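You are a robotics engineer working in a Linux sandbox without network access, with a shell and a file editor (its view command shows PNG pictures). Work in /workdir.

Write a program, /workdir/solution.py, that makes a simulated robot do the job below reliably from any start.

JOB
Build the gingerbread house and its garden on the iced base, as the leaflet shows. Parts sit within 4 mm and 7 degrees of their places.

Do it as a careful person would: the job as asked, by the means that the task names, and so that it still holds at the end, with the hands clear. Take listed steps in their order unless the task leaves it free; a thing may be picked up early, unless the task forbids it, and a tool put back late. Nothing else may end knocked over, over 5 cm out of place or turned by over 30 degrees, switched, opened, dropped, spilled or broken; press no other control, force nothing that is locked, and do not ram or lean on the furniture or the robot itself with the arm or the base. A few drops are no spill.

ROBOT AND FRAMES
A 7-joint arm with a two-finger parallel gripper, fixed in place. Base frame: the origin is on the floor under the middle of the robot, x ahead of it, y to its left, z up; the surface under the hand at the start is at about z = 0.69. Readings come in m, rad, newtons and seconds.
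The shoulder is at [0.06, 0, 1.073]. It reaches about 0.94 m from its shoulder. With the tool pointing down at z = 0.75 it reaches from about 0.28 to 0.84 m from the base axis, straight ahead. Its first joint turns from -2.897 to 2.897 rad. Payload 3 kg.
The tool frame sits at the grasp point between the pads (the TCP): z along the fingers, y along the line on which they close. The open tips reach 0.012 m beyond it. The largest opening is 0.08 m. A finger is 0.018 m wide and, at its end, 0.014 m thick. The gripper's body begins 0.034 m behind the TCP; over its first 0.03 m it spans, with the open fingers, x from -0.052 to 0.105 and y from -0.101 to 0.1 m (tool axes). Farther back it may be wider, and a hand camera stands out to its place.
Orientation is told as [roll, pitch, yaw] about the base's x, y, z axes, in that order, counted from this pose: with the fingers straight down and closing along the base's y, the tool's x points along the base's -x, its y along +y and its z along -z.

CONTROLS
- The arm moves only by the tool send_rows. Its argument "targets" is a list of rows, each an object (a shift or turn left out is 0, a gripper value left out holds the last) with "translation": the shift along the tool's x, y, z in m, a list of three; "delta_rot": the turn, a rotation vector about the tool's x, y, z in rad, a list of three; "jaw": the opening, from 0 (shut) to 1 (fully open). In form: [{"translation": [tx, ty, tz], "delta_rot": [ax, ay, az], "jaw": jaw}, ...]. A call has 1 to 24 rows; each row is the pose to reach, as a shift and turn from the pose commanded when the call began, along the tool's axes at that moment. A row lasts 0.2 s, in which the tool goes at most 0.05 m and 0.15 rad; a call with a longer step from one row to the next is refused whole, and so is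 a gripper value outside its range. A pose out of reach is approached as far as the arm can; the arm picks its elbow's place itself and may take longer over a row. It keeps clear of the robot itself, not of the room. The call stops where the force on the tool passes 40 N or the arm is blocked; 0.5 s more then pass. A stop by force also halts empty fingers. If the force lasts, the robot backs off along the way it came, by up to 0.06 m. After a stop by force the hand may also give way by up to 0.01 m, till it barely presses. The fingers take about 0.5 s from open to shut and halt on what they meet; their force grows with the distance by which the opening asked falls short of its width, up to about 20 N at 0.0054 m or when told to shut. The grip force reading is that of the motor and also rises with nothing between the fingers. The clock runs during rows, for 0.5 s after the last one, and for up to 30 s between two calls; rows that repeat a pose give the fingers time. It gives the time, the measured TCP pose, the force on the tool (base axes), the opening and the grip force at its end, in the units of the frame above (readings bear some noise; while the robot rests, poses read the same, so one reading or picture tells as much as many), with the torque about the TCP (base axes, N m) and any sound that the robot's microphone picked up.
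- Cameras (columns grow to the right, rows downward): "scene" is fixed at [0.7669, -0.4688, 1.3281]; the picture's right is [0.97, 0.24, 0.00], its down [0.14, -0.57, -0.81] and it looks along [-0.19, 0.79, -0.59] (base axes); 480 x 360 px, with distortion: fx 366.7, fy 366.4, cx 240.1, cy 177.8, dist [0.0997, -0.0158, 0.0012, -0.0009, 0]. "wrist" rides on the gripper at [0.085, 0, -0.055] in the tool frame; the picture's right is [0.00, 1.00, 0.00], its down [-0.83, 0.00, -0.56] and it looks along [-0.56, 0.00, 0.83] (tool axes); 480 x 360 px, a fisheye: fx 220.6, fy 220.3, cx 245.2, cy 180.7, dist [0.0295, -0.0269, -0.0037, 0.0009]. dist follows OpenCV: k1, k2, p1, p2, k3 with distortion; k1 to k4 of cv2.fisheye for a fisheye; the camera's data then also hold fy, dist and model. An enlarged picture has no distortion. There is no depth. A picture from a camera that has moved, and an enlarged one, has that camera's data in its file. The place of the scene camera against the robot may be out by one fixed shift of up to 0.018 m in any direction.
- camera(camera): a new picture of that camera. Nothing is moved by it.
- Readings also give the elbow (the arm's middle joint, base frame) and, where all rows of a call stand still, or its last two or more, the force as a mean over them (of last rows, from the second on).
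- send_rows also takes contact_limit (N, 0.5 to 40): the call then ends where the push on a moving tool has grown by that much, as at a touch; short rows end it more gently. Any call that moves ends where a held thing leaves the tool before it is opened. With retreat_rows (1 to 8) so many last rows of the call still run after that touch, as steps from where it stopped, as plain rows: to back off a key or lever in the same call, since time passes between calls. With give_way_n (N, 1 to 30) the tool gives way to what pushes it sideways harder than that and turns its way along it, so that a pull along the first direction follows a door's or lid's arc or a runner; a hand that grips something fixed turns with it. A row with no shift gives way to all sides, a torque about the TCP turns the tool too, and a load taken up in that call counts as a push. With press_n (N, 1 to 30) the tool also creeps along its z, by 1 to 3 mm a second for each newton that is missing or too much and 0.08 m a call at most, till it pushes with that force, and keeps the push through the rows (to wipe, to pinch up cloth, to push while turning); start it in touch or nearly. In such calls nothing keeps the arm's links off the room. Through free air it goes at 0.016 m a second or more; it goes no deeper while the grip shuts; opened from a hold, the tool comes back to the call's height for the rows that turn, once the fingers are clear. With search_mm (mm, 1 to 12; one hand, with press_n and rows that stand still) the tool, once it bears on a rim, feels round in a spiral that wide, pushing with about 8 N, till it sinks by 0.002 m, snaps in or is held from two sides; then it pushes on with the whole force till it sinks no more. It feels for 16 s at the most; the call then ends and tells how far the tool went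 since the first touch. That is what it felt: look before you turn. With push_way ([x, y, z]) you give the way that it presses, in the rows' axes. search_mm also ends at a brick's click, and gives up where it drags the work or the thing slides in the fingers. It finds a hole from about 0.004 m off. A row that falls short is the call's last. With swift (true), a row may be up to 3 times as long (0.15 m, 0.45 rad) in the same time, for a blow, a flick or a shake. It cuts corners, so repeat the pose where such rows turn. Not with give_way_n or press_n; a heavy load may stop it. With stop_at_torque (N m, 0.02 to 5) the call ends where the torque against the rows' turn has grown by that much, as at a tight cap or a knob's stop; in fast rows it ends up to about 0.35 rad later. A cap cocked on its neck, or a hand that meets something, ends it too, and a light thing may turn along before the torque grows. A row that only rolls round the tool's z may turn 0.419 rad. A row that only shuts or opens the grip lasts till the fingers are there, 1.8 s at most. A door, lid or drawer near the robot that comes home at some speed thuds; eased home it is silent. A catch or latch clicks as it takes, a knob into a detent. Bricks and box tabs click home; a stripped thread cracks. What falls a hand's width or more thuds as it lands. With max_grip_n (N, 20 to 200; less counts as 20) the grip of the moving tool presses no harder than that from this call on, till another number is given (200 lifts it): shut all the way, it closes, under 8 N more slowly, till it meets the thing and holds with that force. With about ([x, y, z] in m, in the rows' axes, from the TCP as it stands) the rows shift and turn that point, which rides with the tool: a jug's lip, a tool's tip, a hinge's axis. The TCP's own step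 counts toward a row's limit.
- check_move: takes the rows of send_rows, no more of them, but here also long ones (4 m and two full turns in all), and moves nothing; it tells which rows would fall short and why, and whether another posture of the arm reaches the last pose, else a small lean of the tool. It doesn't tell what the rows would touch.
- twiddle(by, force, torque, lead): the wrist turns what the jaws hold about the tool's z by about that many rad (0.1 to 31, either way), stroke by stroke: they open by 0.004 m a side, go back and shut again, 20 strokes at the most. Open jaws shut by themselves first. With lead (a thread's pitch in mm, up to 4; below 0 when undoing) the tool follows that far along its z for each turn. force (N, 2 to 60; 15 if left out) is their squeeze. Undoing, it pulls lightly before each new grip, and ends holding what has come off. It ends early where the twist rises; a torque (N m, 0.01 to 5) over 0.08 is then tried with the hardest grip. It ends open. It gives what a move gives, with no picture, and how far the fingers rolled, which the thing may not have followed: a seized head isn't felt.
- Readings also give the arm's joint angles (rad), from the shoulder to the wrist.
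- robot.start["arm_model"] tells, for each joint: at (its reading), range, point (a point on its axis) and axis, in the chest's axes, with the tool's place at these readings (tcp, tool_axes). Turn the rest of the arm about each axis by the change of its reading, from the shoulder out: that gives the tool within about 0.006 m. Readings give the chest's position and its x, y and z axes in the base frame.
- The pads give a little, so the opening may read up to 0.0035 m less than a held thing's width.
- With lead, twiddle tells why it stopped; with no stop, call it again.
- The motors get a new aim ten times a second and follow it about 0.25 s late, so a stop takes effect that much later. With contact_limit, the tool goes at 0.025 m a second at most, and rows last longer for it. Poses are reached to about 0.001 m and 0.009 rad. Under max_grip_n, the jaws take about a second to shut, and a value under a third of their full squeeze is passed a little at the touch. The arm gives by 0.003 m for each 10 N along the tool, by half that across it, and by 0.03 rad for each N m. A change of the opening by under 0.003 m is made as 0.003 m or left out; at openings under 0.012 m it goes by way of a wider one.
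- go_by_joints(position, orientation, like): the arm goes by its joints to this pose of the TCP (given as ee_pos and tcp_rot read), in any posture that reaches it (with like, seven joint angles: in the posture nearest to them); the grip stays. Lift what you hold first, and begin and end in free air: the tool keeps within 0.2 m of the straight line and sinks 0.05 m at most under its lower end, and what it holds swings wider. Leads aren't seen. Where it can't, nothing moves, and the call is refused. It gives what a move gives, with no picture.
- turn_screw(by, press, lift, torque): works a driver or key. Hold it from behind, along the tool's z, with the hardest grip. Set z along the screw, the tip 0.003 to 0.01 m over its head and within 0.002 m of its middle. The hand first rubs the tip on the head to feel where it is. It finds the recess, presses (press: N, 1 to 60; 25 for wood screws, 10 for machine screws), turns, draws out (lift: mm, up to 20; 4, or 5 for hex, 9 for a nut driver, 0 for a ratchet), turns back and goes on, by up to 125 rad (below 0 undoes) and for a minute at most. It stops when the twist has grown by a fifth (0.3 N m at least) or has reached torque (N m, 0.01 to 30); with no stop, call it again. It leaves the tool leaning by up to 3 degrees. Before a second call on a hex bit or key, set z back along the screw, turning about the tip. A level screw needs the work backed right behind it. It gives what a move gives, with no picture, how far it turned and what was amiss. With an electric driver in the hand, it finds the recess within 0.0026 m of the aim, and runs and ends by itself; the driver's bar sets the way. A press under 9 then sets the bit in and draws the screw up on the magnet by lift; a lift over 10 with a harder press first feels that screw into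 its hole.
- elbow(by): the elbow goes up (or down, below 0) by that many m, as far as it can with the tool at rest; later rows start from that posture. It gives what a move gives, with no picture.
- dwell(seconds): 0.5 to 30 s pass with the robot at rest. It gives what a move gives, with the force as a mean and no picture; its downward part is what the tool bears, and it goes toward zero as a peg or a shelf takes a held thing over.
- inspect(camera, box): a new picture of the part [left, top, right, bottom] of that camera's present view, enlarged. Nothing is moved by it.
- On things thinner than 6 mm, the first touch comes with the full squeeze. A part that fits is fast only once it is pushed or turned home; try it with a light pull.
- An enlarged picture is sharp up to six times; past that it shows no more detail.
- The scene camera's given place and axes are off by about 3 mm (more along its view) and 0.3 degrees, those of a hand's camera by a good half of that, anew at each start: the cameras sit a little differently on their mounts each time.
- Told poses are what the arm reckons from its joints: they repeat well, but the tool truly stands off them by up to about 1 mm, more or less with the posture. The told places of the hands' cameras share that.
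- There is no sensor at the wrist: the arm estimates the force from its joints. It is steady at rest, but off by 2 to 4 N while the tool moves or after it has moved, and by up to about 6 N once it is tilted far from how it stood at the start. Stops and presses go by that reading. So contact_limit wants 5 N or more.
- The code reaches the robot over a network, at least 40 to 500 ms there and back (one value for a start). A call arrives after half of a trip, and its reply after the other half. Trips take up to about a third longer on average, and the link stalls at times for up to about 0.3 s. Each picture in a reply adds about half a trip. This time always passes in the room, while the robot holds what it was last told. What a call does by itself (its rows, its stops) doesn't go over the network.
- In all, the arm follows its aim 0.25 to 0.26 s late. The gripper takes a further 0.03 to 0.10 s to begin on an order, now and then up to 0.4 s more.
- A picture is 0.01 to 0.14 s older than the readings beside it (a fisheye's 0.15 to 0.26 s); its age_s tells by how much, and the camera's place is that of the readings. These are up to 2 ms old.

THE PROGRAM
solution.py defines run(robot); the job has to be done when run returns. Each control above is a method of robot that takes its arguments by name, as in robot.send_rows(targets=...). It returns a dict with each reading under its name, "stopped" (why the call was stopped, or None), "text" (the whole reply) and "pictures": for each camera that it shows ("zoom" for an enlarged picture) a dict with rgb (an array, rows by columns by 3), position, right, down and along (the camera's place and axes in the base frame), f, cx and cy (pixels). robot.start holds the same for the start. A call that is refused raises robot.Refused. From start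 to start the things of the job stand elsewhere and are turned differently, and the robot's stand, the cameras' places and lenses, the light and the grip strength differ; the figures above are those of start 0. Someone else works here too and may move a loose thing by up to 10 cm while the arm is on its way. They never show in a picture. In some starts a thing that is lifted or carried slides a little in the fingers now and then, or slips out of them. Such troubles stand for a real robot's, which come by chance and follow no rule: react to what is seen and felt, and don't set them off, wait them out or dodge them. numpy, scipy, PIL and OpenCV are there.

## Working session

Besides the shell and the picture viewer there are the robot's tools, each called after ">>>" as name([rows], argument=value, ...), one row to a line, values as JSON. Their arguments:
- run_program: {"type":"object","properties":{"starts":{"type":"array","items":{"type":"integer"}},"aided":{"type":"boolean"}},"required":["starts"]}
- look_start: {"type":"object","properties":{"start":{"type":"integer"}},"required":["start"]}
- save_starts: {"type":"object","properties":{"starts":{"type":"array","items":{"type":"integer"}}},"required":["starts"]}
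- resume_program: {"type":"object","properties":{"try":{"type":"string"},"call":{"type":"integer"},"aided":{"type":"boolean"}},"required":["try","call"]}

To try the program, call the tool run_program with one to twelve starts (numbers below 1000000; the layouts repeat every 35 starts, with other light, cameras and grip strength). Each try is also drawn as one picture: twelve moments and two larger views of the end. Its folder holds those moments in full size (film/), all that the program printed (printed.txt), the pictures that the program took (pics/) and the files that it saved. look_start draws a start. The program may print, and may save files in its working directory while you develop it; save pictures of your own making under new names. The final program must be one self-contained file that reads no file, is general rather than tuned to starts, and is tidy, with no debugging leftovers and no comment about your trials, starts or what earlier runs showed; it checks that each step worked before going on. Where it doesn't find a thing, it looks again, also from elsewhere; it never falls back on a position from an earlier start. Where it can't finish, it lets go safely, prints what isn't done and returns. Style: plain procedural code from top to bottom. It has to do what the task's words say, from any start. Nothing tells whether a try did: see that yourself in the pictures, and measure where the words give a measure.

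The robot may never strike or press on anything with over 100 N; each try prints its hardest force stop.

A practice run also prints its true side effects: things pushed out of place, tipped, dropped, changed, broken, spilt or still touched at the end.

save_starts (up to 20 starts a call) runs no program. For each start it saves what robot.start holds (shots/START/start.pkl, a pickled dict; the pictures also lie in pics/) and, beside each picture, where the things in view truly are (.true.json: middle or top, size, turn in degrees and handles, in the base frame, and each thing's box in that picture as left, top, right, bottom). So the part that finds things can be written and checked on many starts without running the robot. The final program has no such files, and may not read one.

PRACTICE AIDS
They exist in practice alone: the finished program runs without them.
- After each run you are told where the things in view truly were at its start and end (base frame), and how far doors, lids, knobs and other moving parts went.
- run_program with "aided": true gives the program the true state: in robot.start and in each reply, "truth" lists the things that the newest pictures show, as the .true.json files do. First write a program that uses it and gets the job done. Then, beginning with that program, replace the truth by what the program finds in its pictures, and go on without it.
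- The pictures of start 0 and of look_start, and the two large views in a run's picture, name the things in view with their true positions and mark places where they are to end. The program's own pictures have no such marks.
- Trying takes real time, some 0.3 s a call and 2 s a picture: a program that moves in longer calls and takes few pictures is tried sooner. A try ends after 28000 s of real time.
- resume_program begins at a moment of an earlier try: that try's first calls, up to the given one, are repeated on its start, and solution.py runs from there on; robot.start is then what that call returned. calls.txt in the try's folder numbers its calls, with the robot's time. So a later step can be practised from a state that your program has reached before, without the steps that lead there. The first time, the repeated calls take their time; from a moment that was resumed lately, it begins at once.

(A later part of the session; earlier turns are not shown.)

```bash
cd /workdir; cat src/a_core.py src/b_model.py
```

```text
"""Builds the gingerbread house and its garden on the iced base, in the leaflet's order.

Lengths are in mm, angles in degrees. A pose is a 4 x 4 matrix in the robot's base frame. A spot is a pose of the
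tool, written as (x, y, z, yaw, tilt, roll). The house frame lies on the icing in the middle of the house, with x to
the right and y to the back.
"""
from functools import cache
from heapq import heapify, heappop, heappush
from itertools import islice, product

import cv2
import numpy as np
from numpy.lib.stride_tricks import sliding_window_view
from numpy.linalg import inv, norm
from scipy.ndimage import map_coordinates
from scipy.optimize import least_squares
from scipy.spatial.transform import Rotation

STATE = {}


# ---------------------------------------------------------------- poses

def shift(x, y, z):
    pose = np.eye(4)
    pose[:3, 3] = x, y, z
    return pose


def turn(axes, degrees):
    pose = np.eye(4)
    pose[:3, :3] = Rotation.from_euler(axes, degrees, degrees=True).as_matrix()
    return pose


def nudge(motion):
    """The pose of a small motion, given as a shift in mm and a turn in mrad."""
    pose = shift(*motion[:3])
    pose[:3, :3] = Rotation.from_rotvec(np.asarray(motion[3:6]) / 1000).as_matrix()
    return pose


def apply(pose, points):
    return np.asarray(points) @ pose[:3, :3].T + pose[:3, 3]


def angle_between(one, other):
    return np.degrees(Rotation.from_matrix(one[:3, :3].T @ other[:3, :3]).magnitude())


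def heading(pose):
    return np.degrees(np.arctan2(pose[1, 0], pose[0, 0]))


FINGERS_DOWN = turn('y', 180)
SHOULDER = np.array([60., 0., 1073.])


def bearing(position):
    return np.degrees(np.arctan2(position[1] - SHOULDER[1], position[0] - SHOULDER[0]))


def pose_of(spot):
    return shift(*spot[:3]) @ turn('ZYX', spot[3:]) @ FINGERS_DOWN


def spot_of(pose):
    """The spot of a pose, with its yaw counted so that the last joint gets there without passing its stop."""
    axes, lowest = pose @ FINGERS_DOWN, bearing(pose[:3, 3]) - 135
    tilt, roll = np.degrees(np.arctan2([-axes[2, 0], axes[2, 1]], [np.hypot(*axes[2, 1:3]), axes[2, 2]]))
    return np.array([*pose[:3, 3], lowest + (heading(axes) - lowest) % 360, tilt, roll])


def moved(spot, offset):
    return spot + np.r_[offset, 0, 0, 0]


def at_height(spot, z):
    return np.r_[spot[:2], z, spot[3:]]


# ---------------------------------------------------------------- the kit and the hand

ICING_HEIGHT = 720.
MAT = -18.
PLATE_X, PLATE_Y = (-130, 130), (-135, 65)
SLOTS = [(0, 45, 68.1, 8.2), (0, -45, 68.1, 8.2), (-44, 0, 8.2, 54.1), (44, 0, 8.2, 54.1), (0, -55.5, 22.2, 6.2),
         (-100, 15, 28.2, 6.2), (100, 15, 28.2, 6.2), (-90, -118, 40.2, 6.2), (90, -118, 40.2, 6.2)]
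HOLES = [(-36, -118, 10.4), (36, -118, 10.4), (-95, -65, 18.7), (0, -90, 18.7), (95, -65, 18.7)]


def grid(xs, ys, z):
    return np.stack(np.broadcast_arrays(np.asarray(xs)[None, :], np.asarray(ys)[:, None], z), -1).astype(float)


def shape(half, thickness=None, plane=np.eye(4)):
    """A flat piece of some thickness, or else a round one, from the right half of its outline in the x-z plane.

    It has faces, points all over it, points on its edges with the ways along them, and points within and just
    around its outline.
    """
    outline = np.array(half + [(-x, z) for x, z in half[::-1] if x], np.float32)
    reach = np.abs(outline).max() + 9
    flat = grid(np.arange(-reach, reach, 3), np.arange(-reach, reach, 3), 0).reshape(-1, 3)[:, [0, 2, 1]]
    depth = np.array([cv2.pointPolygonTest(outline, (x, z), True) for x, _, z in flat])
    if thickness:
        loops = [np.insert(outline, 1, y, axis=1) for y in (-thickness / 2, thickness / 2)]
        sides = [flat[depth > 0] + [0, y, 0] for y in (-thickness / 2, thickness / 2)]
    else:
        around = np.arange(24) * np.pi / 12
        loops, sides = [np.c_[r * np.cos(around), r * np.sin(around), z + 0 * around] for r, z in half], []
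    faces = [loops[0], loops[-1]] + [np.array([one[i - 1], one[i], other[i], other[i - 1]])
                                     for one, other in zip(loops, loops[1:]) for i in range(len(one))]
    lines = [np.linspace(face[i - 1], face[i], 2 * int(norm(face[i] - face[i - 1]) / 1.5) + 3)
             for face in faces for i in range(len(face))]
    edges = np.vstack([np.c_[line[1::2], line[2::2] - line[1::2]] for line in lines])
    edges, skin = [points[np.unique((points[:, :3] / cell).round(), axis=0, return_index=True)[1]]
                   for points, cell in ((edges, .7), (np.vstack([*faces, edges[:, :3], *sides]), 2))]
    return {'faces': [apply(plane, face) for face in faces], 'skin': apply(plane, skin), 'round': not thickness,
            'edges': apply(plane, edges[:, :3]), 'along': edges[:, 3:] @ plane[:3, :3].T,
            'within': apply(plane, flat[depth > 1]), 'around': apply(plane, flat[(-8 < depth) & (depth < -2.5)])}


def joined(main, extra):
    """A shape of two pieces, which is recognised by the main one."""
    return dict(main, faces=main['faces'] + extra['faces'], skin=np.vstack([main['skin'], extra['skin']]))


GUMDROP = [(8.6, 0), (8.6, 25), (6.8, 29)]
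SHAPES = {
    'gable': shape([(33.5, 0), (33.5, 13), (47.5, 13), (47.5, 50), (62, 57), (66.7, 61.5), (63.7, 64.7), (58, 60.5),
                    (0, 118.5)], 7),
    'wall': shape([(26.5, 0), (26.5, 13), (39.4, 13), (39.4, 67.6)], 7.2),
    'door': shape([(10.9, 0), (10.9, 13), (14, 13), (14, 44), (12.1, 51), (7, 56.1), (0, 58)], 6),
    'fence': shape([(19.8, 0), (19.8, 13), (30, 13), (30, 35.5), (22.5, 43), (15, 35.5), (7.5, 43), (0, 35.5)], 6),
    'tree foot': shape([(13.9, 0), (13.9, 13), (26, 13), (26, 17), (18.3, 34.5), (21.5, 35.3), (13.3, 53), (15.4, 54),
                        (9, 67), (3.6, 67), (3.6, 39)], 6),
    'tree top': shape([(3.6, 26), (3.6, 2), (5.4, 0), (25.8, 0), (25.8, 4), (18.3, 21.5), (21.4, 22.3), (13.2, 39.5),
                       (15.4, 41), (0, 74)], 6),
    'roof panel': joined(shape([(39.5, -58.5), (39.5, 58.5)], 7.2, shift(0, 0, 4) @ turn('x', 90)),
                         shape([(8, 8), (8, 24)], 22)),
    'ridge stick': shape([(5.8, -54), (5.8, 54)], None, shift(0, 0, 8) @ turn('zy', [90, 90])),
    'post': joined(shape([(5, 54), (7.5, 57), (7.5, 67), (5, 70)]), shape([(4.75, 0), (4.75, 54)])),
    'red gumdrop': shape(GUMDROP),
    'yellow gumdrop': shape(GUMDROP),
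    'purple gumdrop': shape(GUMDROP),
}
KINDS = list(SHAPES)
SHAPES['lying post'] = shape([(4.75, 0), (4.75, 54), (7.5, 57), (7.5, 67), (5, 70)])
for held_kind, half_length in {'gable': 42, 'wall': 35, 'door': 19, 'fence': 28, 'tree foot': 22, 'tree top': 34,
                               'post': 14}.items():
    SHAPES[held_kind + ' holder'] = shape([(half_length, 0), (half_length, 10)], 26)

# Ranges of log(red / green), log(blue / green) and log(brightness), all against the icing.
COLOURS = {
    'gingerbread': ((.31, .85), (-1.3, -.19), (-2, .4)),
    'chocolate': ((.02, .36), (-.26, .1), (-2.6, -.85)),
    'green': ((-2, -.39), (-1.2, -.22), (-2, .4)),
    'red': ((.6, 3), (-.22, .25), (-2, .5)),
    'yellow': ((-.08, .42), (-3, -.62), (-1.8, .6)),
    'purple': ((.08, 1), (.3, 2), (-2, .4)),
    'pink': ((.45, 3), (-.3, .6), (-2, .6)),
    'pale red': ((.18, 3), (-.13, .25), (-.9, .6)),
    'mat': ((-.36, -.12), (-.2, .06), (-1, .3)),
}
COLOUR_OF = {'gable': 'gingerbread', 'wall': 'gingerbread', 'fence': 'gingerbread', 'roof panel': 'gingerbread',
             'door': 'chocolate', 'tree foot': 'green', 'tree top': 'green', 'post': 'green', 'ridge stick': 'pale red',
             'red gumdrop': 'red', 'yellow gumdrop': 'yellow', 'purple gumdrop': 'purple', 'mat': 'mat',
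             'lying post': 'green'}

# The leaflet's steps: each part, its kind and its place in the house frame.
STEPS = [
    ('heart gable', 'gable', shift(0, 45, -13)),
    ('window gable', 'gable', shift(0, -45, -13)),
    ('left wall', 'wall', shift(-44, 0, -13) @ turn('z', 90)),
    ('right wall', 'wall', shift(44, 0, -13) @ turn('z', 90)),
    ('door', 'door', shift(0, -55.5, -13)),
    ('left tree foot', 'tree foot', shift(-100, 15, -13)),
    ('right tree foot', 'tree foot', shift(100, 15, -13)),
    ('left tree top', 'tree top', shift(-100, 15, 0) @ turn('z', 90)),
    ('right tree top', 'tree top', shift(100, 15, 0) @ turn('z', 90)),
    ('left roof panel', 'roof panel', shift(0, 0, 106) @ turn('y', -45) @ shift(-42, 0, 0)),
    ('right roof panel', 'roof panel', shift(0, 0, 106) @ turn('y', 45) @ shift(42, 0, 0)),
    ('ridge stick', 'ridge stick', shift(0, 0, 103.7) @ turn('z', 90)),
    ('red gumdrop', 'red gumdrop', shift(-95, -65, -13)),
    ('yellow gumdrop', 'yellow gumdrop', shift(0, -90, -13)),
    ('purple gumdrop', 'purple gumdrop', shift(95, -65, -13)),
    ('left post', 'post', shift(-36, -118, -13)),
    ('right post', 'post', shift(36, -118, -13)),
    ('left fence', 'fence', shift(-90, -118, -13)),
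    ('right fence', 'fence', shift(90, -118, -13)),
]


def ends(height):
    """The frame in which the fingers close on the top and the bottom of a part."""
    return shift(0, 0, height / 2) @ turn('zy', [90, 90])


# The ways to hold a kind, the best ones first: the width between the pads, the frame in which the fingers close along
# y, the heights of the grasp point in that frame, its offsets toward the side that the hand leans to, and the tilts of
# the hand. Without offsets, the fingers reach as deep as they can when the part is lying down.
FACES, EDGES = np.eye(4), turn('z', 90)
UPRIGHT, CORNER, SLANTED, FLAT = (0, 12, 18, 24, 30, 38, 46), (45, 38, 52), (39, 61, 35, 43, 57), (90, 75, 105, 60, 120)
GRIPS = {
    'gable': [(8, FACES, (92, 96, 100), (0,), UPRIGHT)],
    'wall': [(8, FACES, (54, 57, 60), (0, 8, -8), UPRIGHT), (8, FACES, (54,), (26,), CORNER),
             (68, ends(67.6), (14,), (), SLANTED), (68, ends(67.6), (0,), (), FLAT)],
    'door': [(28, EDGES, (34, 38), (9, 11), UPRIGHT), (6, FACES, (46,), (9,), CORNER),
             (28, EDGES, (38,), (), SLANTED + FLAT), (58, ends(58), (0,), (), FLAT)],
    'fence': [(6, FACES, (31, 34), (0, 8, -8), UPRIGHT), (6, FACES, (32,), (22,), CORNER),
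              (60, EDGES, (30, 32), (), SLANTED + FLAT), (43, ends(43), (0,), (), FLAT)],
    'tree foot': [(6, FACES, (42, 45, 48), (0, 5, -5), UPRIGHT), (43, EDGES, (36,), (), SLANTED + FLAT),
                  (67, ends(67), (0,), (), FLAT)],
    'tree top': [(6, FACES, (57, 60, 63), (0,), UPRIGHT), (31, EDGES, (43,), (), SLANTED + FLAT),
                 (74, ends(74), (0,), (), FLAT)],
    'roof panel': [(22, FACES, (23, 26), (0,), (0, 15)), (16, EDGES, (24,), (0,), (0, 15, 30))],
    'ridge stick': [(12, FACES, (14.5, 16), (0, 12, -12), (0,)), (12, FACES, (16, 18), (0, 24, 40), (0, 20))],
    'post': [(10, FACES, (42,), (0, 3), UPRIGHT), (15, FACES, (60, 63, 66), (0, 3, 6), UPRIGHT),
             (15, FACES, (63,), (), SLANTED + FLAT), (70, ends(70), (0,), (), FLAT)],
    'gumdrop': [(17, FACES, (25, 27, 29), (0, 4), UPRIGHT), (17, FACES, (25, 29), (), SLANTED),
                (17, FACES, (12,), (), FLAT), (17, FACES, (0,), (), (141, 135, 119)), (29, ends(29), (0,), (), FLAT)],
}
# How a kind is put in, as heights above its seat: where it may first meet something, below which it is caught, and
# where it is let go.
IN_SLOT, IN_HOLDER, ON_MAT = (13, 8.5, -1), (10, 6, -1), (10, 20, 1)
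SEATING = {'gable': IN_SLOT, 'wall': IN_SLOT, 'door': IN_SLOT, 'fence': IN_SLOT, 'tree foot': IN_SLOT,
           'tree top': (54, 23, 13), 'roof panel': (8, 25, 0), 'ridge stick': (8, 25, 4), 'post': IN_SLOT,
           'gumdrop': (13, 9.5, 5)}
for sweet in ('red gumdrop', 'yellow gumdrop', 'purple gumdrop'):
    GRIPS[sweet], SEATING[sweet] = GRIPS['gumdrop'], SEATING['gumdrop']
FEELING = [(0, 0), (0, 1.3), (0, -1.3), (2, 0), (-2, 0), (0, 2.6), (0, -2.6), (2, 1.5), (-2, -1.5), (2, -1.5),
           (-2, 1.5), (4, 0), (-4, 0)]
BACK_OFF = 35


@cache
def hand_boxes(gap):
    """The hand as boxes (x, y, z from; x, y, z to) in the tool's frame; the first four are the fingers."""
    fingers = [(-9, gap / 2, -20, 9, gap / 2 + 15, 12), (-10.5, gap / 2 + 3, -34, 10.5, gap / 2 + 26, -12)]
    fingers += [(x0, -y1, z0, x1, -y0, z1) for x0, y0, z0, x1, y1, z1 in fingers]
    return np.array(fingers + [(-18.5, -101, -50, 18.5, 101, -34), (-23, -101, -75, 23, 101, -50),
                               (-30, -101, -112, 30, 101, -75), (-52, -17, -83, -20, 17, -46),
                               (76, -14, -84, 111, 14, -50), (20, -10, -98, 90, 10, -70),
                               (-50, -50, -260, 50, 50, -112)], float)


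def box_corners(box):
    return np.array([(x, y, z) for x in box[0::3] for y in box[1::3] for z in box[2::3]])


def faces_of(thing):
    return [apply(thing['pose'], face) for face in SHAPES[thing['kind']]['faces']]


def skin_of(thing):
    return apply(thing['pose'], SHAPES[thing['kind']]['skin'])


def box_around(thing, margin=5):
    body = SHAPES[thing['kind']]['skin']
    return apply(thing['pose'], box_corners(np.r_[body.min(0) - margin, body.max(0) + margin]))


def others_than(part):
    return [other for other in STATE['parts'] if other is not part]
```

```bash
cd /workdir; cat src/c_arm.py src/d_base.py
```

```text
# ---------------------------------------------------------------- moving the arm

def tool():
    reading = STATE['reading']
    return shift(*1000 * np.array(reading['ee_pos'])) @ turn('xyz', np.degrees(reading['tcp_rot'])) @ FINGERS_DOWN


def opening():
    return 1000 * STATE['reading']['width']


def as_rows(poses):
    rows = []
    for pose in poses:
        step = inv(STATE['aim']) @ pose
        rows.append({'translation': (step[:3, 3] / 1000).tolist(),
                     'delta_rot': Rotation.from_matrix(step[:3, :3]).as_rotvec().tolist()})
    return rows


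def cut_up(spots, stride, swing):
    """The way through the spots, in steps of at most stride mm and swing degrees."""
    way = [spots[0]]
    for spot in spots[1:]:
        leg = spot - way[-1]
        count = max(1, int(np.ceil(max(norm(leg[:3]) / stride, norm(leg[3:]) / swing))))
        way += list(np.linspace(way[-1], spot, count + 1)[1:])
    return way[1:]


def go(*spots, stride=44, gap=None, **options):
    """Moves through the spots, with the jaws going to the gap if one is given. False if the tool was stopped.

    Where the arm falls a little short, it is asked to go on from there.
    """
    way, shortfalls = cut_up([spot_of(STATE['aim']), *spots], stride, 7.5), 0
    while way:
        poses = [pose_of(spot) for spot in way[:24]]
        rows = as_rows(poses)
        if gap is not None:
            rows = [dict(row, jaw=min(gap / 80, 1.)) for row in rows]
        STATE['reading'] = STATE['robot'].send_rows(targets=rows, **options)
        misses = [norm(tool()[:3, 3] - pose[:3, 3]) + 3 * angle_between(tool(), pose) for pose in poses]
        if STATE['reading']['stopped'] or misses[-1] > 10 or 'out of reach' in STATE['reading']['text']:
            STATE['aim'], shortfalls = tool(), shortfalls + 1
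            if STATE['reading']['stopped'] or min(misses) > 14 or shortfalls > 5:
                return False
            way = cut_up([spot_of(tool()), *way[np.argmin(misses):]], stride, 7.5)
        else:
            STATE['aim'], way = poses[-1], way[24:]
    return True


def go_up(height, **options):
    return go(moved(spot_of(STATE['aim']), (0, 0, height)), **options)


def set_jaws(gap, rows, **options):
    STATE['reading'] = STATE['robot'].send_rows(targets=[{'jaw': min(gap / 80, 1.)}] * rows, **options)


def reachable(*spots):
    """Asks the robot whether it can pass through the spots from where it stands."""
    way = [spot_of(STATE['aim'])]
    for spot in cut_up([*way, *spots], 600, 80):
        way += [spot] if norm(spot - way[-1]) > 1 else []
    try:
        reply = STATE['robot'].check_move(targets=as_rows([pose_of(spot) for spot in way[1:] or way]))
    except STATE['robot'].Refused:
        return False
    return not reply.get('would fall short')


def posture(spot):
    """With the elbow up: the wrist's distance from the shoulder, and how far the hand is bent down from the forearm.

    The arm is straight at 720 mm and folded up at about 250 mm; the wrist meets its stop at -33 degrees.
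    """
    pose = pose_of(spot)
    flange, fingers = apply(pose, [0, 0, -207]) - SHOULDER, pose[:3, 2]
    across = flange - flange @ fingers * fingers
    wrist = flange - 88 * across / norm(across)
    reach, out = norm(wrist), wrist[:2] / norm(wrist[:2])
    forearm = np.arccos(min(1, (reach ** 2 + 393 ** 2 - 327 ** 2) / (786 * reach))) - np.arcsin(wrist[2] / reach)
    return reach, np.degrees(np.arctan2(-fingers[2], fingers[:2] @ out) - forearm) - 12


def unwind(always=False):
    """Raises the elbow; an arm that has got twisted first goes to a plain posture high above the table."""
    joints = STATE['reading']['joint angles']
    if always or abs(joints[2]) > 1 or abs(joints[4]) > 1.4 or joints[5] < -.1:
        go(at_height(spot_of(STATE['aim']), 1060))
        note('unwind', np.round(joints, 2), tool()[:3, 3].round(), STATE['reading']['joint angles'])
        direction = bearing(tool()[:3, 3])
        position = SHOULDER + apply(turn('z', direction), [420, 0, 0])
        try:
            STATE['reading'] = STATE['robot'].go_by_joints(
                position=(position / 1000).tolist(), orientation=[0, 0, np.radians(direction + 45)],
                like=[np.radians(direction), 0, 0, 2.2, 0, .9, -.8])
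            STATE['aim'] = tool()
        except STATE['robot'].Refused:
            note('REFUSED go_by_joints')
            go(np.r_[position, spot_of(STATE['aim'])[3:]])
        note('unwound', tool()[:3, 3].round(), STATE['reading']['joint angles'])
    STATE['reading'] = STATE['robot'].elbow(by=.3)


# ---------------------------------------------------------------- cameras

def as_view(picture, camera):
    pose = shift(*1000 * np.array(picture['position']))
    pose[:3, :3] = Rotation.from_matrix(np.array([picture['right'], picture['down'], picture['along']]).T).as_matrix()
    return dict(picture, pose=pose, camera=camera, tool=tool(), gap=opening())


def project(view, points):
    """The pixels of points; those behind the camera land far outside the picture."""
    seen = apply(inv(view['pose'] @ STATE['mount'][view['camera']]), points)
    flat = seen[..., :2] / np.maximum(seen[..., 2:], 1e-3)
    radius = norm(flat, axis=-1, keepdims=True) + 1e-9
    if view.get('model') == 'fisheye':
        angle = np.arctan(radius)
        flat = flat / radius * angle * np.polyval([*view['dist'][::-1], 1], angle ** 2)
    elif view.get('dist') is not None:
        flat = flat * np.polyval([view['dist'][1], view['dist'][0], 1], np.minimum(radius, 1) ** 2)
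    return flat * [view['f'], view.get('fy', view['f'])] + [view['cx'], view['cy']]


def sample(image, pixels, outside=0.):
    pixels = pixels.clip(-9, 999).astype(np.float32)
    return cv2.remap(image, pixels[..., 0], pixels[..., 1], cv2.INTER_LINEAR, borderValue=outside)


def photo(camera='wrist'):
    return as_view(STATE['robot'].camera(camera=camera)['pictures'][camera], camera)


def close_up(points):
    """An enlarged picture of the wrist camera that shows the points, or the whole picture if they are out of view."""
    view = as_view(STATE['robot'].start['pictures']['wrist'], 'wrist')
    pixels = project(dict(view, pose=tool() @ STATE['wrist camera']), points)
    middle, half = (pixels.min(0) + pixels.max(0)) / 2, max(40, .55 * np.ptp(pixels, axis=0).max() + 5)
    box = np.r_[middle - half, middle + half].clip(0, [480, 360, 480, 360]).round().astype(int)
    if min(box[2:] - box[:2]) < 30:
        return photo()
    return as_view(STATE['robot'].inspect(camera='wrist', box=box.tolist())['pictures']['zoom'], 'wrist')


def viewpoint(point, yaw, tilt, distance, above=0):
    """The spot from which the wrist camera sees a point at a distance, some degrees above the picture's middle."""
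    pose = pose_of([0, 0, 0, yaw, tilt, 0])
    ahead = apply(pose @ STATE['wrist camera'] @ turn('x', above), [0, 0, distance])
    return spot_of(shift(*(point - ahead)) @ pose)


# ---------------------------------------------------------------- the iced base

def base_rims():
    """Points on the rims of the icing, around its slots, its holes and itself, and the ways onto the icing there."""
    rims = []
    for x, y, length, width, step in [(*slot, 2) for slot in SLOTS] + [(0, -35, 260, 200, 8)]:
        for side in (-1, 1):
            way = side if step == 2 else -side
            rims += [(x + t - length / 2, y + side * width / 2, 0, 0, way, 0) for t in np.arange(2, length - 1.9, step)]
            rims += [(x + side * length / 2, y + t - width / 2, 0, way, 0, 0) for t in np.arange(2, width - 1.9, step)]
    for x, y, diameter in HOLES:
        for a in np.arange(20) * np.pi / 10:
            rims.append((x + diameter / 2 * np.cos(a), y + diameter / 2 * np.sin(a), 0, np.cos(a), np.sin(a), 0))
    return np.array(rims)[:, :3], np.array(rims)[:, 3:]


def base_corners(house):
    return apply(house, [(x, y, 0) for x in PLATE_X for y in PLATE_Y])


def detail(image):
    return cv2.GaussianBlur(image, (0, 0), .7) - cv2.GaussianBlur(image, (0, 0), 3)


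def match_base(view):
    """The best match of the base's pattern in a picture laid flat on the table: its score and house frame."""
    xs, ys, near = np.arange(-400, 1000, 4.), np.arange(-1000, 1000, 4.), np.arange(-160, 161, 4.)
    flat = detail(sample(view['rgb'].min(2).astype(np.float32), project(view, grid(xs, ys, ICING_HEIGHT)), 100.))
    flat /= np.sqrt(cv2.GaussianBlur(flat ** 2, (0, 0), 15) + 9)
    x, y, _ = np.moveaxis(grid(np.arange(-200., 201), np.arange(-200., 201), 0), -1, 0)
    icing = np.where((PLATE_X[0] < x) & (x < PLATE_X[1]) & (PLATE_Y[0] < y) & (y < PLATE_Y[1]), 1, .6)
    for a, b, length, width in SLOTS:
        icing[(abs(x - a) < length / 2) & (abs(y - b) < width / 2)] = 0
    for a, b, diameter in HOLES:
        icing[np.hypot(x - a, y - b) < diameter / 2] = 0
    icing = cv2.GaussianBlur(icing.astype(np.float32), (0, 0), 1.5)
    best = (0, None)
    for yaw in range(0, 360, 3):
        pattern = detail(sample(icing, apply(turn('z', -yaw), grid(near, near, 0))[..., :2] + [200, 165], .6))
        _, score, _, (column, row) = cv2.minMaxLoc(cv2.filter2D(flat, -1, pattern / norm(pattern) / 65))
        if score > best[0]:
            best = score, shift(xs[column], ys[row], ICING_HEIGHT) @ turn('z', yaw) @ shift(0, 35, 0)
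    return best


def find_edges(image, pixels, outward, reach):
    """Where the image falls off along the outward lines through the pixels, and by how much."""
    steps = np.arange(-reach - 2.5, reach + 2.51, .5)
    lines = pixels[:, None] + steps[:, None] * outward[:, None]
    profile = map_coordinates(image, [lines[..., 1], lines[..., 0]], order=1, cval=np.nan)
    fall, steps = np.nan_to_num(profile[:, :-10] - profile[:, 10:]), steps[5:-5]
    peak = (fall * (1 - .3 * np.abs(steps) / reach)).argmax(1)
    height = fall[np.arange(len(fall)), peak]
    weight = np.maximum(fall - height[:, None] / 2, 0) * (np.abs(steps - steps[peak, None]) < 4) + 1e-9
    offset = (weight * steps).sum(1) / weight.sum(1)
    return pixels + offset[:, None] * outward, height


def fit_base(view, house, reaches, slack):
    """Fits the house frame to the rims in one picture; also gives how many rim points agree, and how many show."""
    points, outward = base_rims()
    mask = open_view(view).copy()
    for part in STATE['parts']:
        mask &= 1 - cv2.dilate(covered_by(view, part), np.ones((7, 7)))
    shown = sample(mask, project(view, apply(house, points))[None])[0] > 0
    if shown.sum() < 20:
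        return house, 0, shown.sum()
    points, outward, values = points[shown], outward[shown], np.zeros(6)
    darkness = -np.log(view['rgb'].min(2) + 60.)

    def pixels(values, step=0):
        return project(view, apply(house @ nudge(values * slack), points + step))

    def misses(values):
        return np.r_[((pixels(values) - edges) * across).sum(1)[height > .18], values]

    for reach in reaches:
        across = (pixels(values, np.cross(outward, [0, 0, .1])) - pixels(values))[:, ::-1] * [1, -1]
        across *= (np.sign((across * (pixels(values, .1 * outward) - pixels(values))).sum(1))
                   / (norm(across, axis=1) + 1e-9))[:, None]
        edges, height = find_edges(darkness, pixels(values), across, reach)
        values = least_squares(misses, values, loss='soft_l1', f_scale=max(.4, reach / 8)).x
    return house @ nudge(values * slack), (np.abs(misses(values)[:-6]) < 1).sum(), len(points)


def find_base():
    """Finds the base roughly, sweeping the hand over the table if the first pictures do not show it."""
    views = [as_view(picture, camera) for camera, picture in STATE['robot'].start['pictures'].items()]
    start = bearing(tool()[:3, 3])
    for direction in sorted(range(-105, 106, 35), key=lambda direction: abs(direction - start)):
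        score, house = max((match_base(view) for view in views), key=lambda match: match[0])
        if score > .6:
            return house
        go(at_height(spot_of(STATE['aim']), 1080))
        for step in np.linspace(bearing(tool()[:3, 3]), direction, 6)[1:]:
            go(np.r_[apply(turn('z', step), [400, 0, 0]) + SHOULDER, step, 0, 0])
        views = [photo(), photo('scene')]
    return None


def calibrate(house):
    """Looks at the base from several sides, to measure it and the wrist camera's mount. False if that fails."""
    sightings = []
    for swing, tilt, distance in ((0, 10, 300), (-80, 0, 280), (-80, 10, 160), (-30, 35, 230), (40, -10, 300),
                                  (110, 10, 280), (100, 10, 160)):
        middle = apply(house, [0, -35, 0])
        spot = viewpoint(middle, bearing(middle) + swing, tilt, distance, 20)
        if not (reachable(spot) and go(spot, spot, spot, gap=80)):
            continue
        if not sightings:
            house = match_base(photo())[1]
        view = close_up(base_corners(house))
        seen, agreeing, _ = fit_base(view, house, (12, 8, 5, 3, 2), np.array([20, 20, 20, 20, 20, 50]))
        if agreeing > len(base_rims()[0]) / 2:
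            house = shift(*seen[:3, 3]) @ turn('z', heading(seen))
            STATE['white']['wrist'] = icing_colour(view, seen)
            sightings.append((view['pose'], inv(view['pose']) @ seen))
    if len(sightings) < 3:
        return False

    def misses(values):
        errors = [inv(camera @ nudge(values[6:])) @ house @ nudge(values[:6]) @ inv(seen) for camera, seen in sightings]
        return np.concatenate([np.r_[error[:3, 3] / .3, Rotation.from_matrix(error[:3, :3]).as_rotvec() / .0015]
                               for error in errors] + [values / [20, 20, 20, .5, .5, 50, 1.5, 1.5, 1.5, 3, 3, 3]])

    values = least_squares(misses, np.zeros(12)).x
    STATE['house'], STATE['mount']['wrist'] = house @ nudge(values[:6]), nudge(values[6:])
    return True


def icing_colour(view, house):
    icing = grid(np.linspace(*PLATE_X, 20)[1:-1], np.linspace(*PLATE_Y, 20)[1:-1], 0)
    return np.median(sample(view['rgb'], project(view, apply(house, icing))), axis=(0, 1))


def base_shift(view):
    """The house frame as a picture shows it, and how far the base's corners have gone; endless if it is not there."""
    house, agreeing, shown = fit_base(view, STATE['house'], (10, 6, 4, 2), np.array([5, 5, 0, 0, 0, 20]))
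    note('base', small(inv(STATE['house']) @ house), agreeing, shown)
    if shown < 60:
        return STATE['house'], 0
    gone = norm(base_corners(house) - base_corners(STATE['house']), axis=1).max()
    return house, gone if agreeing > .45 * shown else np.inf


def follow_base(view):
    """Follows the base, with all that stands on it, if a picture from above shows that it has been shifted."""
    house, gone = base_shift(view)
    if gone > 8:
        score, house = match_base(photo())
        view = close_up(base_corners(house))
        house, agreeing, shown = fit_base(view, house, (12, 8, 5, 3, 2), np.array([20, 20, 0, 0, 0, 50]))
        note('base sought', score, small(inv(STATE['house']) @ house), agreeing, shown)
        house[2, 3], gone = STATE['house'][2, 3], gone if agreeing > max(60, .6 * shown) else 0
    if gone > 1.5:
        STATE['house'] = house
        for part in STATE['parts']:
            if part['place'] is not None:
                part['pose'] = house @ part['place']
```

```bash
cd /workdir; cat src/e_find.py src/f_plan.py
```

```text
# ---------------------------------------------------------------- finding the parts

STANDING, LYING = (5, 5, 0, 0, 0, 200), (4, 4, 3, 80, 80, 150)


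def has_colour(view, colour):
    """How much each pixel has a colour, from 0 to 1."""
    if colour not in view:
        logs = np.log((cv2.GaussianBlur(view['rgb'], (0, 0), .6) + 8.) / (STATE['white'][view['camera']] + 8.))
        features = logs[..., 0] - logs[..., 1], logs[..., 2] - logs[..., 1], logs.max(2)
        depth = np.min([np.minimum(f - low, high - f) for f, (low, high) in zip(features, COLOURS[colour])], 0)
        view[colour] = (depth / .14 + .5).clip(0, 1).astype(np.float32)
    return view[colour]


def likeness(view, kind, distance):
    """How much each pixel has the colour of a kind of thing, with stripes and thin lines of icing filled in."""
    size = 2 * int((5 if kind in ('ridge stick', 'lying post') else 1.6) * view['f'] / distance) + 3
    return cv2.morphologyEx(has_colour(view, COLOUR_OF[kind]), cv2.MORPH_CLOSE,
                            cv2.getStructuringElement(cv2.MORPH_ELLIPSE, (size, size)))


def silhouette(view, faces):
    mask = np.zeros(view['rgb'].shape[:2], np.uint8)
    ends = np.cumsum([len(face) for face in faces])[:-1]
    for pixels in np.split(project(view, np.vstack(faces)).clip(-3000, 3000), ends):
        cv2.fillPoly(mask, [(pixels * 16).astype(np.int32)], 1, shift=4)
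    return mask


def open_view(view):
    """The pixels of a picture that neither the hand nor the rim of the lens covers."""
    if 'open' not in view:
        mask = (cv2.blur(view['rgb'].max(2), (7, 7)) > 15).astype(np.uint8)
        for box in hand_boxes(view['gap'])[:5 if view['camera'] == 'wrist' else None]:
            corners = box_corners(box)
            lines = np.linspace(corners[:, None], corners[None], 7).reshape(-1, 3)
            pixels = project(view, apply(view['tool'], lines)).clip(-3000, 3000)
            cv2.fillConvexPoly(mask, cv2.convexHull(pixels.astype(np.int32)), 0)
        view['open'] = cv2.erode(mask, np.ones((7, 7)))
    return view['open']


def covered_by(view, thing):
    return cv2.dilate(silhouette(view, faces_of(thing)), np.ones((3, 3)))


def colour_volume(views, kind, cells):
    """For cells in the house frame, how much the pictures agree on a kind's colour where nothing known explains it."""
    volume = np.zeros(cells.shape[:3], np.float32)
    images = [np.dstack([view['free'] * likeness(view, kind, 250), view['free']]) for view in views]
    for level in range(len(cells)):
        sums = sum(view['nearness'][level][..., None] * sample(image, view['pixels'][level])
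                   for view, image in zip(views, images))
        volume[level] = (sums[..., 0] / np.maximum(sums[..., 1], .4)) ** 2
    return volume


def looks_of(kind, fallen):
    """The shape by which a part is recognised."""
    return 'lying post' if kind == 'post' and fallen else kind


def rests(kind, fallen):
    """The ways in which a kind rests in the house frame: upright on the mat, or else in all ways that it may land."""
    if not fallen:
        return [shift(0, 0, MAT)]
    sides = [np.eye(4)] if kind in ('roof panel', 'ridge stick') else [turn('x', 90), np.eye(4), turn('y', 180)]
    sides += [turn('y', 90)] if kind in ('wall', 'door', 'fence') else []
    sides = [side @ shift(*-SHAPES[kind]['within'].mean(0)) for side in sides]
    return [shift(0, 0, floor - apply(side, SHAPES[kind]['skin'])[:, 2].min()) @ side
            for side in sides for floor in (MAT, 0, MAT + 6)[:3 if side is sides[0] else 2]]


def candidates(volume, cells, kind, rest):
    """The places where a part that rests in some way fits the colour volume best, as (score, pose)."""
    templates, floor = [], cells[0, 0, 0]
    for name in ('within', 'around'):
        points = apply(rest, SHAPES[kind][name]) - [0, 0, floor[2]]
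        if np.ptp(points[:, 2]) > 20:
            points = points[(abs((points[:, 2] + 3) % 6 - 3) <= 1.5) & (points[:, 2] > 8)]
        templates.append(points[::len(points) // 150 + 1])
    core = templates[0][norm(templates[0][:, :2], axis=1) < 9]
    column = volume[np.unique((core[:, 2] / 6).round().astype(int))].mean(0)
    seeds = np.argwhere(cv2.dilate(column, np.ones((5, 5))) > .3)
    scores = []
    for yaw in range(0, 180 if rest[2, 2] > .5 else 360, 5):
        means = []
        for points in templates:
            x, y, z = (apply(turn('z', yaw), points) / [3, 3, 6]).round().astype(int).T
            means.append(volume.take(np.ravel_multi_index((z.clip(0), seeds[:, :1] + y, seeds[:, 1:] + x), volume.shape,
                                                          mode='clip')).mean(1))
        scores.append(means[0] - means[1])
    best, yaws, found = np.max(scores, 0), 5 * np.argmax(scores, 0), []
    while len(found) < 4 and best.max(initial=0) > .2:
        i = best.argmax()
        found.append((best[i], STATE['house'] @ shift(*cells[0][tuple(seeds[i])][:2], 0) @ turn('z', yaws[i]) @ rest))
        best[norm(seeds - seeds[i], axis=1) < 9] = 0
    return found


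def find_outline(view, image, pixels, outward, reach, scale):
    """Where, along the outward lines through the pixels, a contrast ends a stretch of the part's colour.

    The reach is in mm, the scale in pixels for each mm. Also tells on which lines there is such a place.
    """
    step = max(scale / 5, .5)
    steps = step * np.arange(-int(reach * scale / step) - 10, int(reach * scale / step) + 11)
    lines = pixels[:, None] + steps[:, None] * outward[:, None]
    like, logs = sample(image, lines), np.log(sample(view['rgb'], lines) + 8.)
    windows = sliding_window_view(like, 7, axis=1)
    ends = windows[:, :-10].max(2) - .7 * windows[:, 10:].mean(2)
    contrast = norm(logs[:, 10:-6] - logs[:, 6:-10], axis=2)
    steps = steps[8:-8]
    rating = ends * np.minimum(contrast, .8) ** .5 * (1 - .3 * np.abs(steps) / steps[-1]) + contrast / 20
    rows, peak = np.arange(len(lines)), rating.argmax(1)
    near = np.abs(steps - steps[peak, None]) < 3.5 * step
    weight = np.maximum(contrast - (contrast * near).max(1, keepdims=True) / 2, 0) * near + 1e-9
    offset = (weight * steps).sum(1) / weight.sum(1)
    return pixels + offset[:, None] * outward, (ends[rows, peak] > .5) & (contrast[rows, peak] > .1)


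def clear_view(view, part):
    """The pixels where a part's outline can be trusted: not on the hand, nor on things before it or of its colour."""
    def distance(thing):
        return norm(skin_of(thing).mean(0) - view['pose'][:3, 3])

    kind = part['kind']
    faces = [face for other in others_than(part)
             if COLOUR_OF[other['kind']] == COLOUR_OF[kind] or distance(other) < distance(part)
             for face in faces_of(other)]
    if COLOUR_OF[kind] == 'gingerbread':
        corners = base_corners(STATE['house'])[[0, 1, 3, 2, 0]]
        rim = np.vstack([np.linspace(one, other, 9) for one, other in zip(corners, corners[1:])])
        faces += [np.array([one, other, other + [0, 0, MAT], one + [0, 0, MAT]]) for one, other in zip(rim, rim[1:])]
    return open_view(view) & (1 - cv2.dilate(silhouette(view, faces), np.ones((11, 11))) if faces else 1)


def outline_pairs(view, image, mask, model, pose, reach, scale):
    """The points on a part's outline that have an edge near them in a picture, those edges and the ways outward.

    Also gives how many points of the outline show.
    """
    body = silhouette(view, [apply(pose, face) for face in model['faces']]).astype(np.float32)
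    body = cv2.GaussianBlur(body, (0, 0), 1.5)
    pixels = project(view, apply(pose, model['edges']))
    slope = np.stack([sample(cv2.Sobel(body, -1, 1 - i, i), pixels[None])[0] for i in (0, 1)], 1)
    across = (project(view, apply(pose, model['edges'] + model['along'])) - pixels)[:, ::-1] * [1, -1]
    across /= norm(across, axis=1, keepdims=True) + 1e-9
    rise = (slope * across).sum(1)
    shown = (abs(rise) > np.maximum(1, .8 * norm(slope, axis=1))) & (sample(body, pixels[None])[0] < .75)
    shown &= sample(mask, pixels[None])[0] > 0
    outward = -across[shown] * np.sign(rise[shown, None])
    if not shown.any():
        return model['edges'][shown], outward, outward, 0
    edges, good = find_outline(view, image, pixels[shown], outward, reach, scale)
    good &= sample(mask, edges[None])[0] > 0
    return model['edges'][shown][good], edges[good], outward[good], shown.sum()


def fit_part(views, part, pose, slack, reaches):
    """Fits a part's pose to its outline in the pictures, searching as far as the reaches, in mm.

    The slack tells how far it may shift (mm) and turn (mrad) about its middle, along the robot's axes. Also gives
    the share of the visible outline that agrees, and the number of points on that outline.
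    """
    kind, values = looks_of(part['kind'], part['fallen']), np.zeros(7)
    in_holder = kind + ' holder' in SHAPES and not part['fallen']
    rim = 0 if part['place'] is not None else MAT + 10 if in_holder else -np.inf
    bare = apply(inv(STATE['house']) @ pose, SHAPES[kind]['edges'])[:, 2] > rim
    model = dict(SHAPES[kind], edges=SHAPES[kind]['edges'][bare], along=SHAPES[kind]['along'][bare])
    middle = shift(*apply(pose, model['within'].mean(0)))
    distances = [norm(middle[:3, 3] - view['pose'][:3, 3]) for view in views]
    scales = [view['f'] / distance for view, distance in zip(views, distances)]
    images = [likeness(view, kind, distance) for view, distance in zip(views, distances)]
    masks = [clear_view(view, part) for view in views]

    def trial(values):
        return middle @ nudge(values[:6] * slack) @ inv(middle) @ pose

    def misses(values):
        at, bloat = trial(values), values[6] / 2
        return np.concatenate([((project(view, apply(at, points)) - edges) * outward).sum(1) + bloat
                               for view, (points, edges, outward, _) in zip(views, found)] + [2 * values])

    for reach in reaches:
        found = [outline_pairs(view, image, mask, model, trial(values), reach, scale)
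                 for view, image, mask, scale in zip(views, images, masks, scales)]
        values = least_squares(misses, values, loss='soft_l1', f_scale=max(.7, .5 * np.mean(scales))).x
    agreeing = (np.abs(misses(values)[:-7]) < max(1.5, .8 * np.mean(scales))).sum()
    shown = sum(entry[3] for entry in found)
    return trial(values), agreeing / (shown + 1), shown


def search(views, wanted, fallen):
    """Looks for parts of the wanted kinds, the large ones first, and adds them to the known parts."""
    cells = np.stack([grid(np.arange(-480, 480, 3.), np.arange(-270, 190, 3.), MAT + z) for z in range(3, 125, 6)])
    cells = cells.astype(np.float32)
    for view in views:
        layers = (apply(STATE['house'], layer) for layer in cells)
        view['pixels'], view['nearness'] = zip(*[
            (project(view, layer).clip(-9, 999).astype(np.float16),
             ((250 / norm(layer - view['pose'][:3, 3], axis=-1).clip(50)) ** 3).astype(np.float16)) for layer in layers])
        view['free'] = open_view(view).astype(np.float32)
        for thing in STATE['parts'] + STATE['holders']:
            view['free'] *= 1 - covered_by(view, thing)
    if 'mat' not in STATE:
        mat = cv2.erode((colour_volume(views, 'mat', cells[:1])[0] > .5).astype(np.uint8), np.ones((5, 5)))
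        STATE['mat'] = cv2.convexHull(cells[0, ..., :2][mat > 0])
    for kind in [kind for kind in KINDS if kind in wanted]:
        rated = []
        for lying in (False, True)[:1 + fallen]:
            looks = looks_of(kind, lying)
            volume = colour_volume(views, looks, cells)
            for score, pose in [spot for rest in rests(looks, lying) for spot in candidates(volume, cells, looks, rest)]:
                if cv2.pointPolygonTest(STATE['mat'], tuple((inv(STATE['house']) @ pose)[:2, 3]), True) < -15:
                    score /= 1.5 if fallen else 3
                nearest = sorted(views, key=lambda view: norm(view['pose'][:3, 3] - pose[:3, 3]))[:4]
                slack, reaches = (LYING, (6, 4, 2)) if lying else ((3, 3, 0, 0, 0, 15), (4, 2))
                part = {'kind': kind, 'pose': pose, 'place': None, 'fallen': lying}
                part['pose'], share, _ = fit_part(nearest, part, pose, slack, reaches)
                rated.append((score * share, part, nearest))
        note(kind, sorted([round(r[0], 2) for r in rated])[::-1][:8])
        missing = wanted.count(kind)
        for rating, part, nearest in sorted(rated, key=lambda entry: -entry[0]):
            apart = all(norm(skin_of(part).mean(0) - skin_of(other).mean(0)) > 16 for other in STATE['parts'])
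            if missing and rating > (.25 if fallen else .15) and apart:
                missing -= 1
                middle = apply(part['pose'], grid(np.arange(-20, 21.), np.arange(40, 90.), 0)[..., [0, 2, 1]])
                part['pink'] = max(sample(has_colour(view, 'pink'), project(view, middle)).mean() for view in nearest)
                STATE['parts'].append(part)
                for view in views:
                    view['free'] *= 1 - covered_by(view, part)


# ---------------------------------------------------------------- planning

def obstacles(without=None):
    """Points on the icing, the parts and the holders, and in the room behind the base that is left to the leaflet."""
    icing = grid(np.arange(PLATE_X[0], PLATE_X[1] + 1, 5), np.arange(PLATE_Y[0], PLATE_Y[1] + 1, 5), 0)
    things = [skin_of(thing) for thing in others_than(without) + STATE['holders']]
    return np.vstack([apply(STATE['house'], icing.reshape(-1, 3)), STATE['leaflet'], *things])


def box_distances(boxes, pose, points):
    """How far each box, given in the frame of a pose, stays from the points and the mat; 20 mm at the most."""
    local = apply(inv(pose), points)
    local = local[((local > boxes[:, :3].min(0) - 20) & (local < boxes[:, 3:].max(0) + 20)).all(1)]
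    apart = np.maximum(boxes[:, None, :3] - local, local - boxes[:, None, 3:]).clip(0)
    lowest = pose[2, 3] + np.minimum(boxes[:, :3] * pose[2, :3], boxes[:, 3:] * pose[2, :3]).sum(1)
    return np.minimum(norm(apart, axis=-1).min(1, initial=20), lowest - STATE['house'][2, 3] - MAT)


def clearance(pose, gap, points):
    """The room around the hand; the fingers are allowed 4 mm less than the rest."""
    distances = box_distances(hand_boxes(gap), pose, points)
    return min(distances[:4].min() + 4, distances[4:].min())


def effort(spot):
    """Grows as the arm gets stretched or folded, or as its last joint nears a stop."""
    twist, (reach, bend) = abs(spot[3] - bearing(spot) - 45), posture(spot)
    return (max(0, reach - 650) / 15 + max(0, 280 - reach) / 15 + max(0, twist - 125) / 12 + max(0, -bend) / 12
            + max(0, -22 - bend) / 3 + abs(spot[5]) / 4 + max(0, reach - 700) / 3 + 99 * (reach > 716))


def route(here, goal, gap, part=None, held=None):
    """The spots of a way up, across and down, no higher than the hand and a part held in it need."""
    points = obstacles(part)

    def free(spot):
        if part:
            body = SHAPES[part['kind']]['skin']
            box, pose = np.r_[body.min(0), body.max(0)][None], pose_of(spot) @ held
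            if min(box_distances(box, shift(0, 0, -sag) @ pose, points)[0] for sag in (0, 20)) < 12:
                return False
        return clearance(pose_of(spot), gap, points) >= 14

    for height in np.arange(min(here[2], goal[2]), 1100, 15):
        start, end = at_height(here, max(here[2], height)), at_height(goal, max(goal[2], height))
        if all(free(spot) for spot in cut_up([start, start, end], 15, 8)[::-1]):
            break
    return [start, start, end, end, goal, goal]


def travel(goal, gap=None, part=None, held=None):
    return go(*route(spot_of(STATE['aim']), goal, max(gap or 0, opening()), part, held), gap=gap)


def gap_for(width):
    return min(width + 12, 80)


@cache
def grasps(kind):
    """The ways to hold a kind of part, as (cost, width, pose of the tool in the part's frame)."""
    found = []
    for family, (width, frame, heights, offsets, tilts) in enumerate(GRIPS[kind]):
        for z, tilt in product(heights, tilts):
            tip = np.abs(apply(turn('y', tilt), [(9, 0, 12), (-9, 0, 12)])[:, 0]).max()
            for x in offsets or [tip + 1.2 - SHAPES[kind]['skin'][:, 1].max()]:
                cost = 5 * family + (z - heights[0]) / 2 + (tilt / 12 + abs(x) / 3 if offsets else tilts.index(tilt) / 2)
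                found += [(cost, width, frame @ pose_of([side * x, 0, z, 0, side * tilt, 0]))
                          for side in (1, -1)[:1 + bool(x or tilt)]]
    return found


def plans(part, source, goal):
    """Yields ways to move a part from a pose to a goal, the roomy and easy ones first."""
    kind, others, choices = part['kind'], obstacles(part), grasps(part['kind'])
    spins = range(0, 360, 15 if SHAPES[kind]['round'] and kind != 'ridge stick' else 180)
    poses = [[pose @ turn('z', spin) for spin in spins] for pose in (source, goal['pose'])]
    yaw, options = spot_of(STATE['aim'])[3], []
    poses[1] = [shift(0, 0, max(0, goal['seating'][2])) @ pose for pose in poses[1]]
    near = [others[norm(others - pose[:3, 3], axis=1) < 350] for pose in (source, goal['pose'])]

    @cache
    def room(end, spin, index):
        hand, gap = poses[end][spin] @ choices[index][2], gap_for(choices[index][1])
        least = clearance(hand, gap, near[end][::11])
        for back, rise in ((0, 0), (15, 0), (BACK_OFF, 0), (0, 15), (0, 40)):
            if least > 4.2:
                points = near[end] if rise else np.vstack([near[end], apply(poses[end][spin], SHAPES[kind]['skin'])])
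                least = min(least, clearance(shift(0, 0, rise) @ hand @ shift(0, 0, -back), gap, points))
        return least

    def usable(end, grasp):
        hands = [(spin, pose @ grasp) for spin, pose in enumerate(poses[end])]
        spots = [(spin, spot_of(hand)) for spin, hand in hands if abs(hand[2, 1]) < .5 and hand[2, 2] < -.4]
        return [(effort(spot), spin, spot[3]) for spin, spot in spots]

    for index, (cost, _, grasp) in enumerate(choices):
        picks = usable(0, grasp)
        options += [(cost + e0 + e1 + (abs(y0 - y1) + abs(y0 - yaw)) / 150, False, index, s0, s1)
                    for e1, s1, y1 in (usable(1, grasp) if picks else []) for e0, s0, y0 in picks if e0 + e1 < 99]
    heapify(options)
    while options:
        cost, weighed, index, s0, s1 = heappop(options)
        if weighed:
            yield dict(goal, cost=cost, width=choices[index][1], grasp=choices[index][2],
                       source=poses[0][s0], spin=turn('z', spins[s1]), room=(room(0, s0, index), room(1, s1, index)))
        elif room(1, s1, index) > 4.2 and room(0, s0, index) > 4.2:
            tightness = max(0, 7.5 - min(room(0, s0, index), room(1, s1, index)))
            heappush(options, (cost + .6 * tightness ** 2, True, index, s0, s1))


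def way_in(kind, held, plan):
    """The last spots of the way to a goal, from free air to a little above the seat."""
    target, height = plan['pose'] @ plan['spin'], plan['seating'][0] + 24

    def over(height, twist=0):
        return spot_of(shift(0, 0, height) @ target @ turn('z', twist) @ inv(held))

    if kind == 'door' and plan['place'] is not None:
        return [moved(over(height), STATE['house'][:3, :3] @ (0, -22, 0)), over(height)]
    if kind == 'wall' and plan['place'] is not None:
        twist = min((30, -30), key=lambda twist: effort(over(42, twist)) + abs(over(42, twist)[3] - over(42)[3]) / 30)
        return [over(102, twist), over(42, twist), over(42), over(height)]
    return [over(height)]


def seats(part, place):
    """Yields the goals in which a part stands upright: its place, then the empty holders that take it."""
    kind = part['kind']
    uphill = shift(4 * np.sign(place[2, 0]), 0, 0) if kind == 'roof panel' else np.eye(4)
    yield {'pose': STATE['house'] @ place @ uphill, 'seating': SEATING[kind], 'place': place, 'fallen': False}
    for holder in sorted(STATE['holders'], key=lambda holder: norm(holder['pose'][:2, 3])):
        if all(norm(skin_of(other) - holder['pose'][:3, 3], axis=1).min() > 12 for other in STATE['parts']):
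            if holder['kind'] == kind + ' holder':
                yield {'pose': holder['pose'], 'seating': IN_HOLDER, 'place': None, 'fallen': False}
            if holder['kind'] == 'gable holder' and kind == 'wall' and abs(part['pose'][2, 1]) > .7:
                for spin in (0, 180):
                    on_side = turn('z', spin) @ shift(-40.3, 0, 39.4) @ turn('y', 90)
                    yield {'pose': holder['pose'] @ on_side, 'seating': IN_HOLDER, 'place': None, 'fallen': True}


def free_patches(part):
    """The two places on the mat, in the house frame, that leave the most room around a part and are easy to reach."""
    points = apply(inv(STATE['house']), obstacles(part))
    points = points[points[:, 2] < 150]
    size = norm(np.ptp(SHAPES[part['kind']]['skin'], axis=0)) / 2

    def merit(patch):
        apart = norm(points[:, :2] - patch[:2], axis=1)
        if min(apart.min(), cv2.pointPolygonTest(STATE['mat'], tuple(patch[:2]), True) - 15) < size + 8:
            return -np.inf
        return min(160, (apart + 4 * np.maximum(0, 10 - points[:, 2])).min()) - abs(norm(apply(STATE['house'], patch)[:2]) - 560) / 3

    patches = sorted(((merit(patch), tuple(patch)) for patch in
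                      grid(np.arange(-460, 461, 20), np.arange(-260, 121, 20), 0).reshape(-1, 3)), reverse=True)
    patches = [np.array(patch) for worth, patch in patches if worth > -np.inf]
    return patches[:1] + [patch for patch in patches if norm(patch - patches[0]) > 150][:1]


def goals(part, place):
    """Yields where a part may be taken: to a seat, or else to a free patch of the mat from which it can go on."""
    yield from seats(part, place)
    kind, stops = part['kind'], []
    resting = [rests(kind, True)[0]] + ([shift(0, 0, MAT)] if 'gumdrop' in kind else [])
    for patch, rest, yaw in product(free_patches(part), resting, range(0, 360, 45)):
        pose = STATE['house'] @ shift(*patch) @ turn('z', yaw) @ rest
        if yaw == 0 or rest is resting[0]:
            onward = (next(plans(part, pose, seat), None) for seat in seats(part, place))
            stops += [(plan['cost'], pose) for plan in islice(filter(None, onward), 1)]
    note('stops', [round(c, 1) for c, _ in stops])
    for _, pose in sorted(stops, key=lambda stop: stop[0]):
        yield {'pose': pose, 'seating': ON_MAT, 'place': None, 'fallen': True}


def workable_plan(part, place):
    """The best plan whose whole way the arm can follow, or None."""
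    for goal in goals(part, place):
        tried = set()
        for plan in plans(part, part['pose'], goal):
            hand, held, gap = plan['source'] @ plan['grasp'], inv(plan['grasp']), gap_for(plan['width'])
            pick, put = spot_of(hand), spot_of(plan['pose'] @ plan['spin'] @ plan['grasp'])
            manner = tuple((np.r_[pick[3:], put[3:]] / [25, 7, 20, 25, 7, 20]).round())
            if manner in tried:
                continue
            tried.add(manner)
            last = way_in(part['kind'], held, plan)
            if reachable(*route(spot_of(STATE['aim']), spot_of(hand @ shift(0, 0, -BACK_OFF)), gap), pick,
                         *route(pick, last[0], gap, part, held), *last, put):
                note('plan', len(tried), round(plan['cost'], 1), np.round(plan['room'], 1), plan['width'], plan['grasp'][:3, 3].round(), pick.round(), put.round(), 'final' if plan['place'] is not None else 'STATION')
                return plan
            if len(tried) > 40:
                break
        note('no plan', len(tried))
    return None


def spot_above(thing, yaw, distances, slant=0, part=None):
    """A spot with this yaw from which the wrist camera looks down on a thing at about a slant, or None."""
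    body, points = skin_of(thing), obstacles(part)
    top = np.r_[body[:, :2].mean(0), body[:, 2].max()]
    spots = [(abs(34 - tilt - above - slant) / 8 + distance / 50, viewpoint(top, yaw, tilt, distance, above))
             for tilt in (-15, 0, 15, 30, 45) for above in (19, 0) for distance in distances]
    for _, spot in sorted(spots, key=lambda entry: entry[0] + effort(entry[1]))[:20]:
        if clearance(pose_of(spot), 80, points) >= 15 and reachable(*route(spot_of(STATE['aim']), spot, 80)):
            return spot
    return None
```

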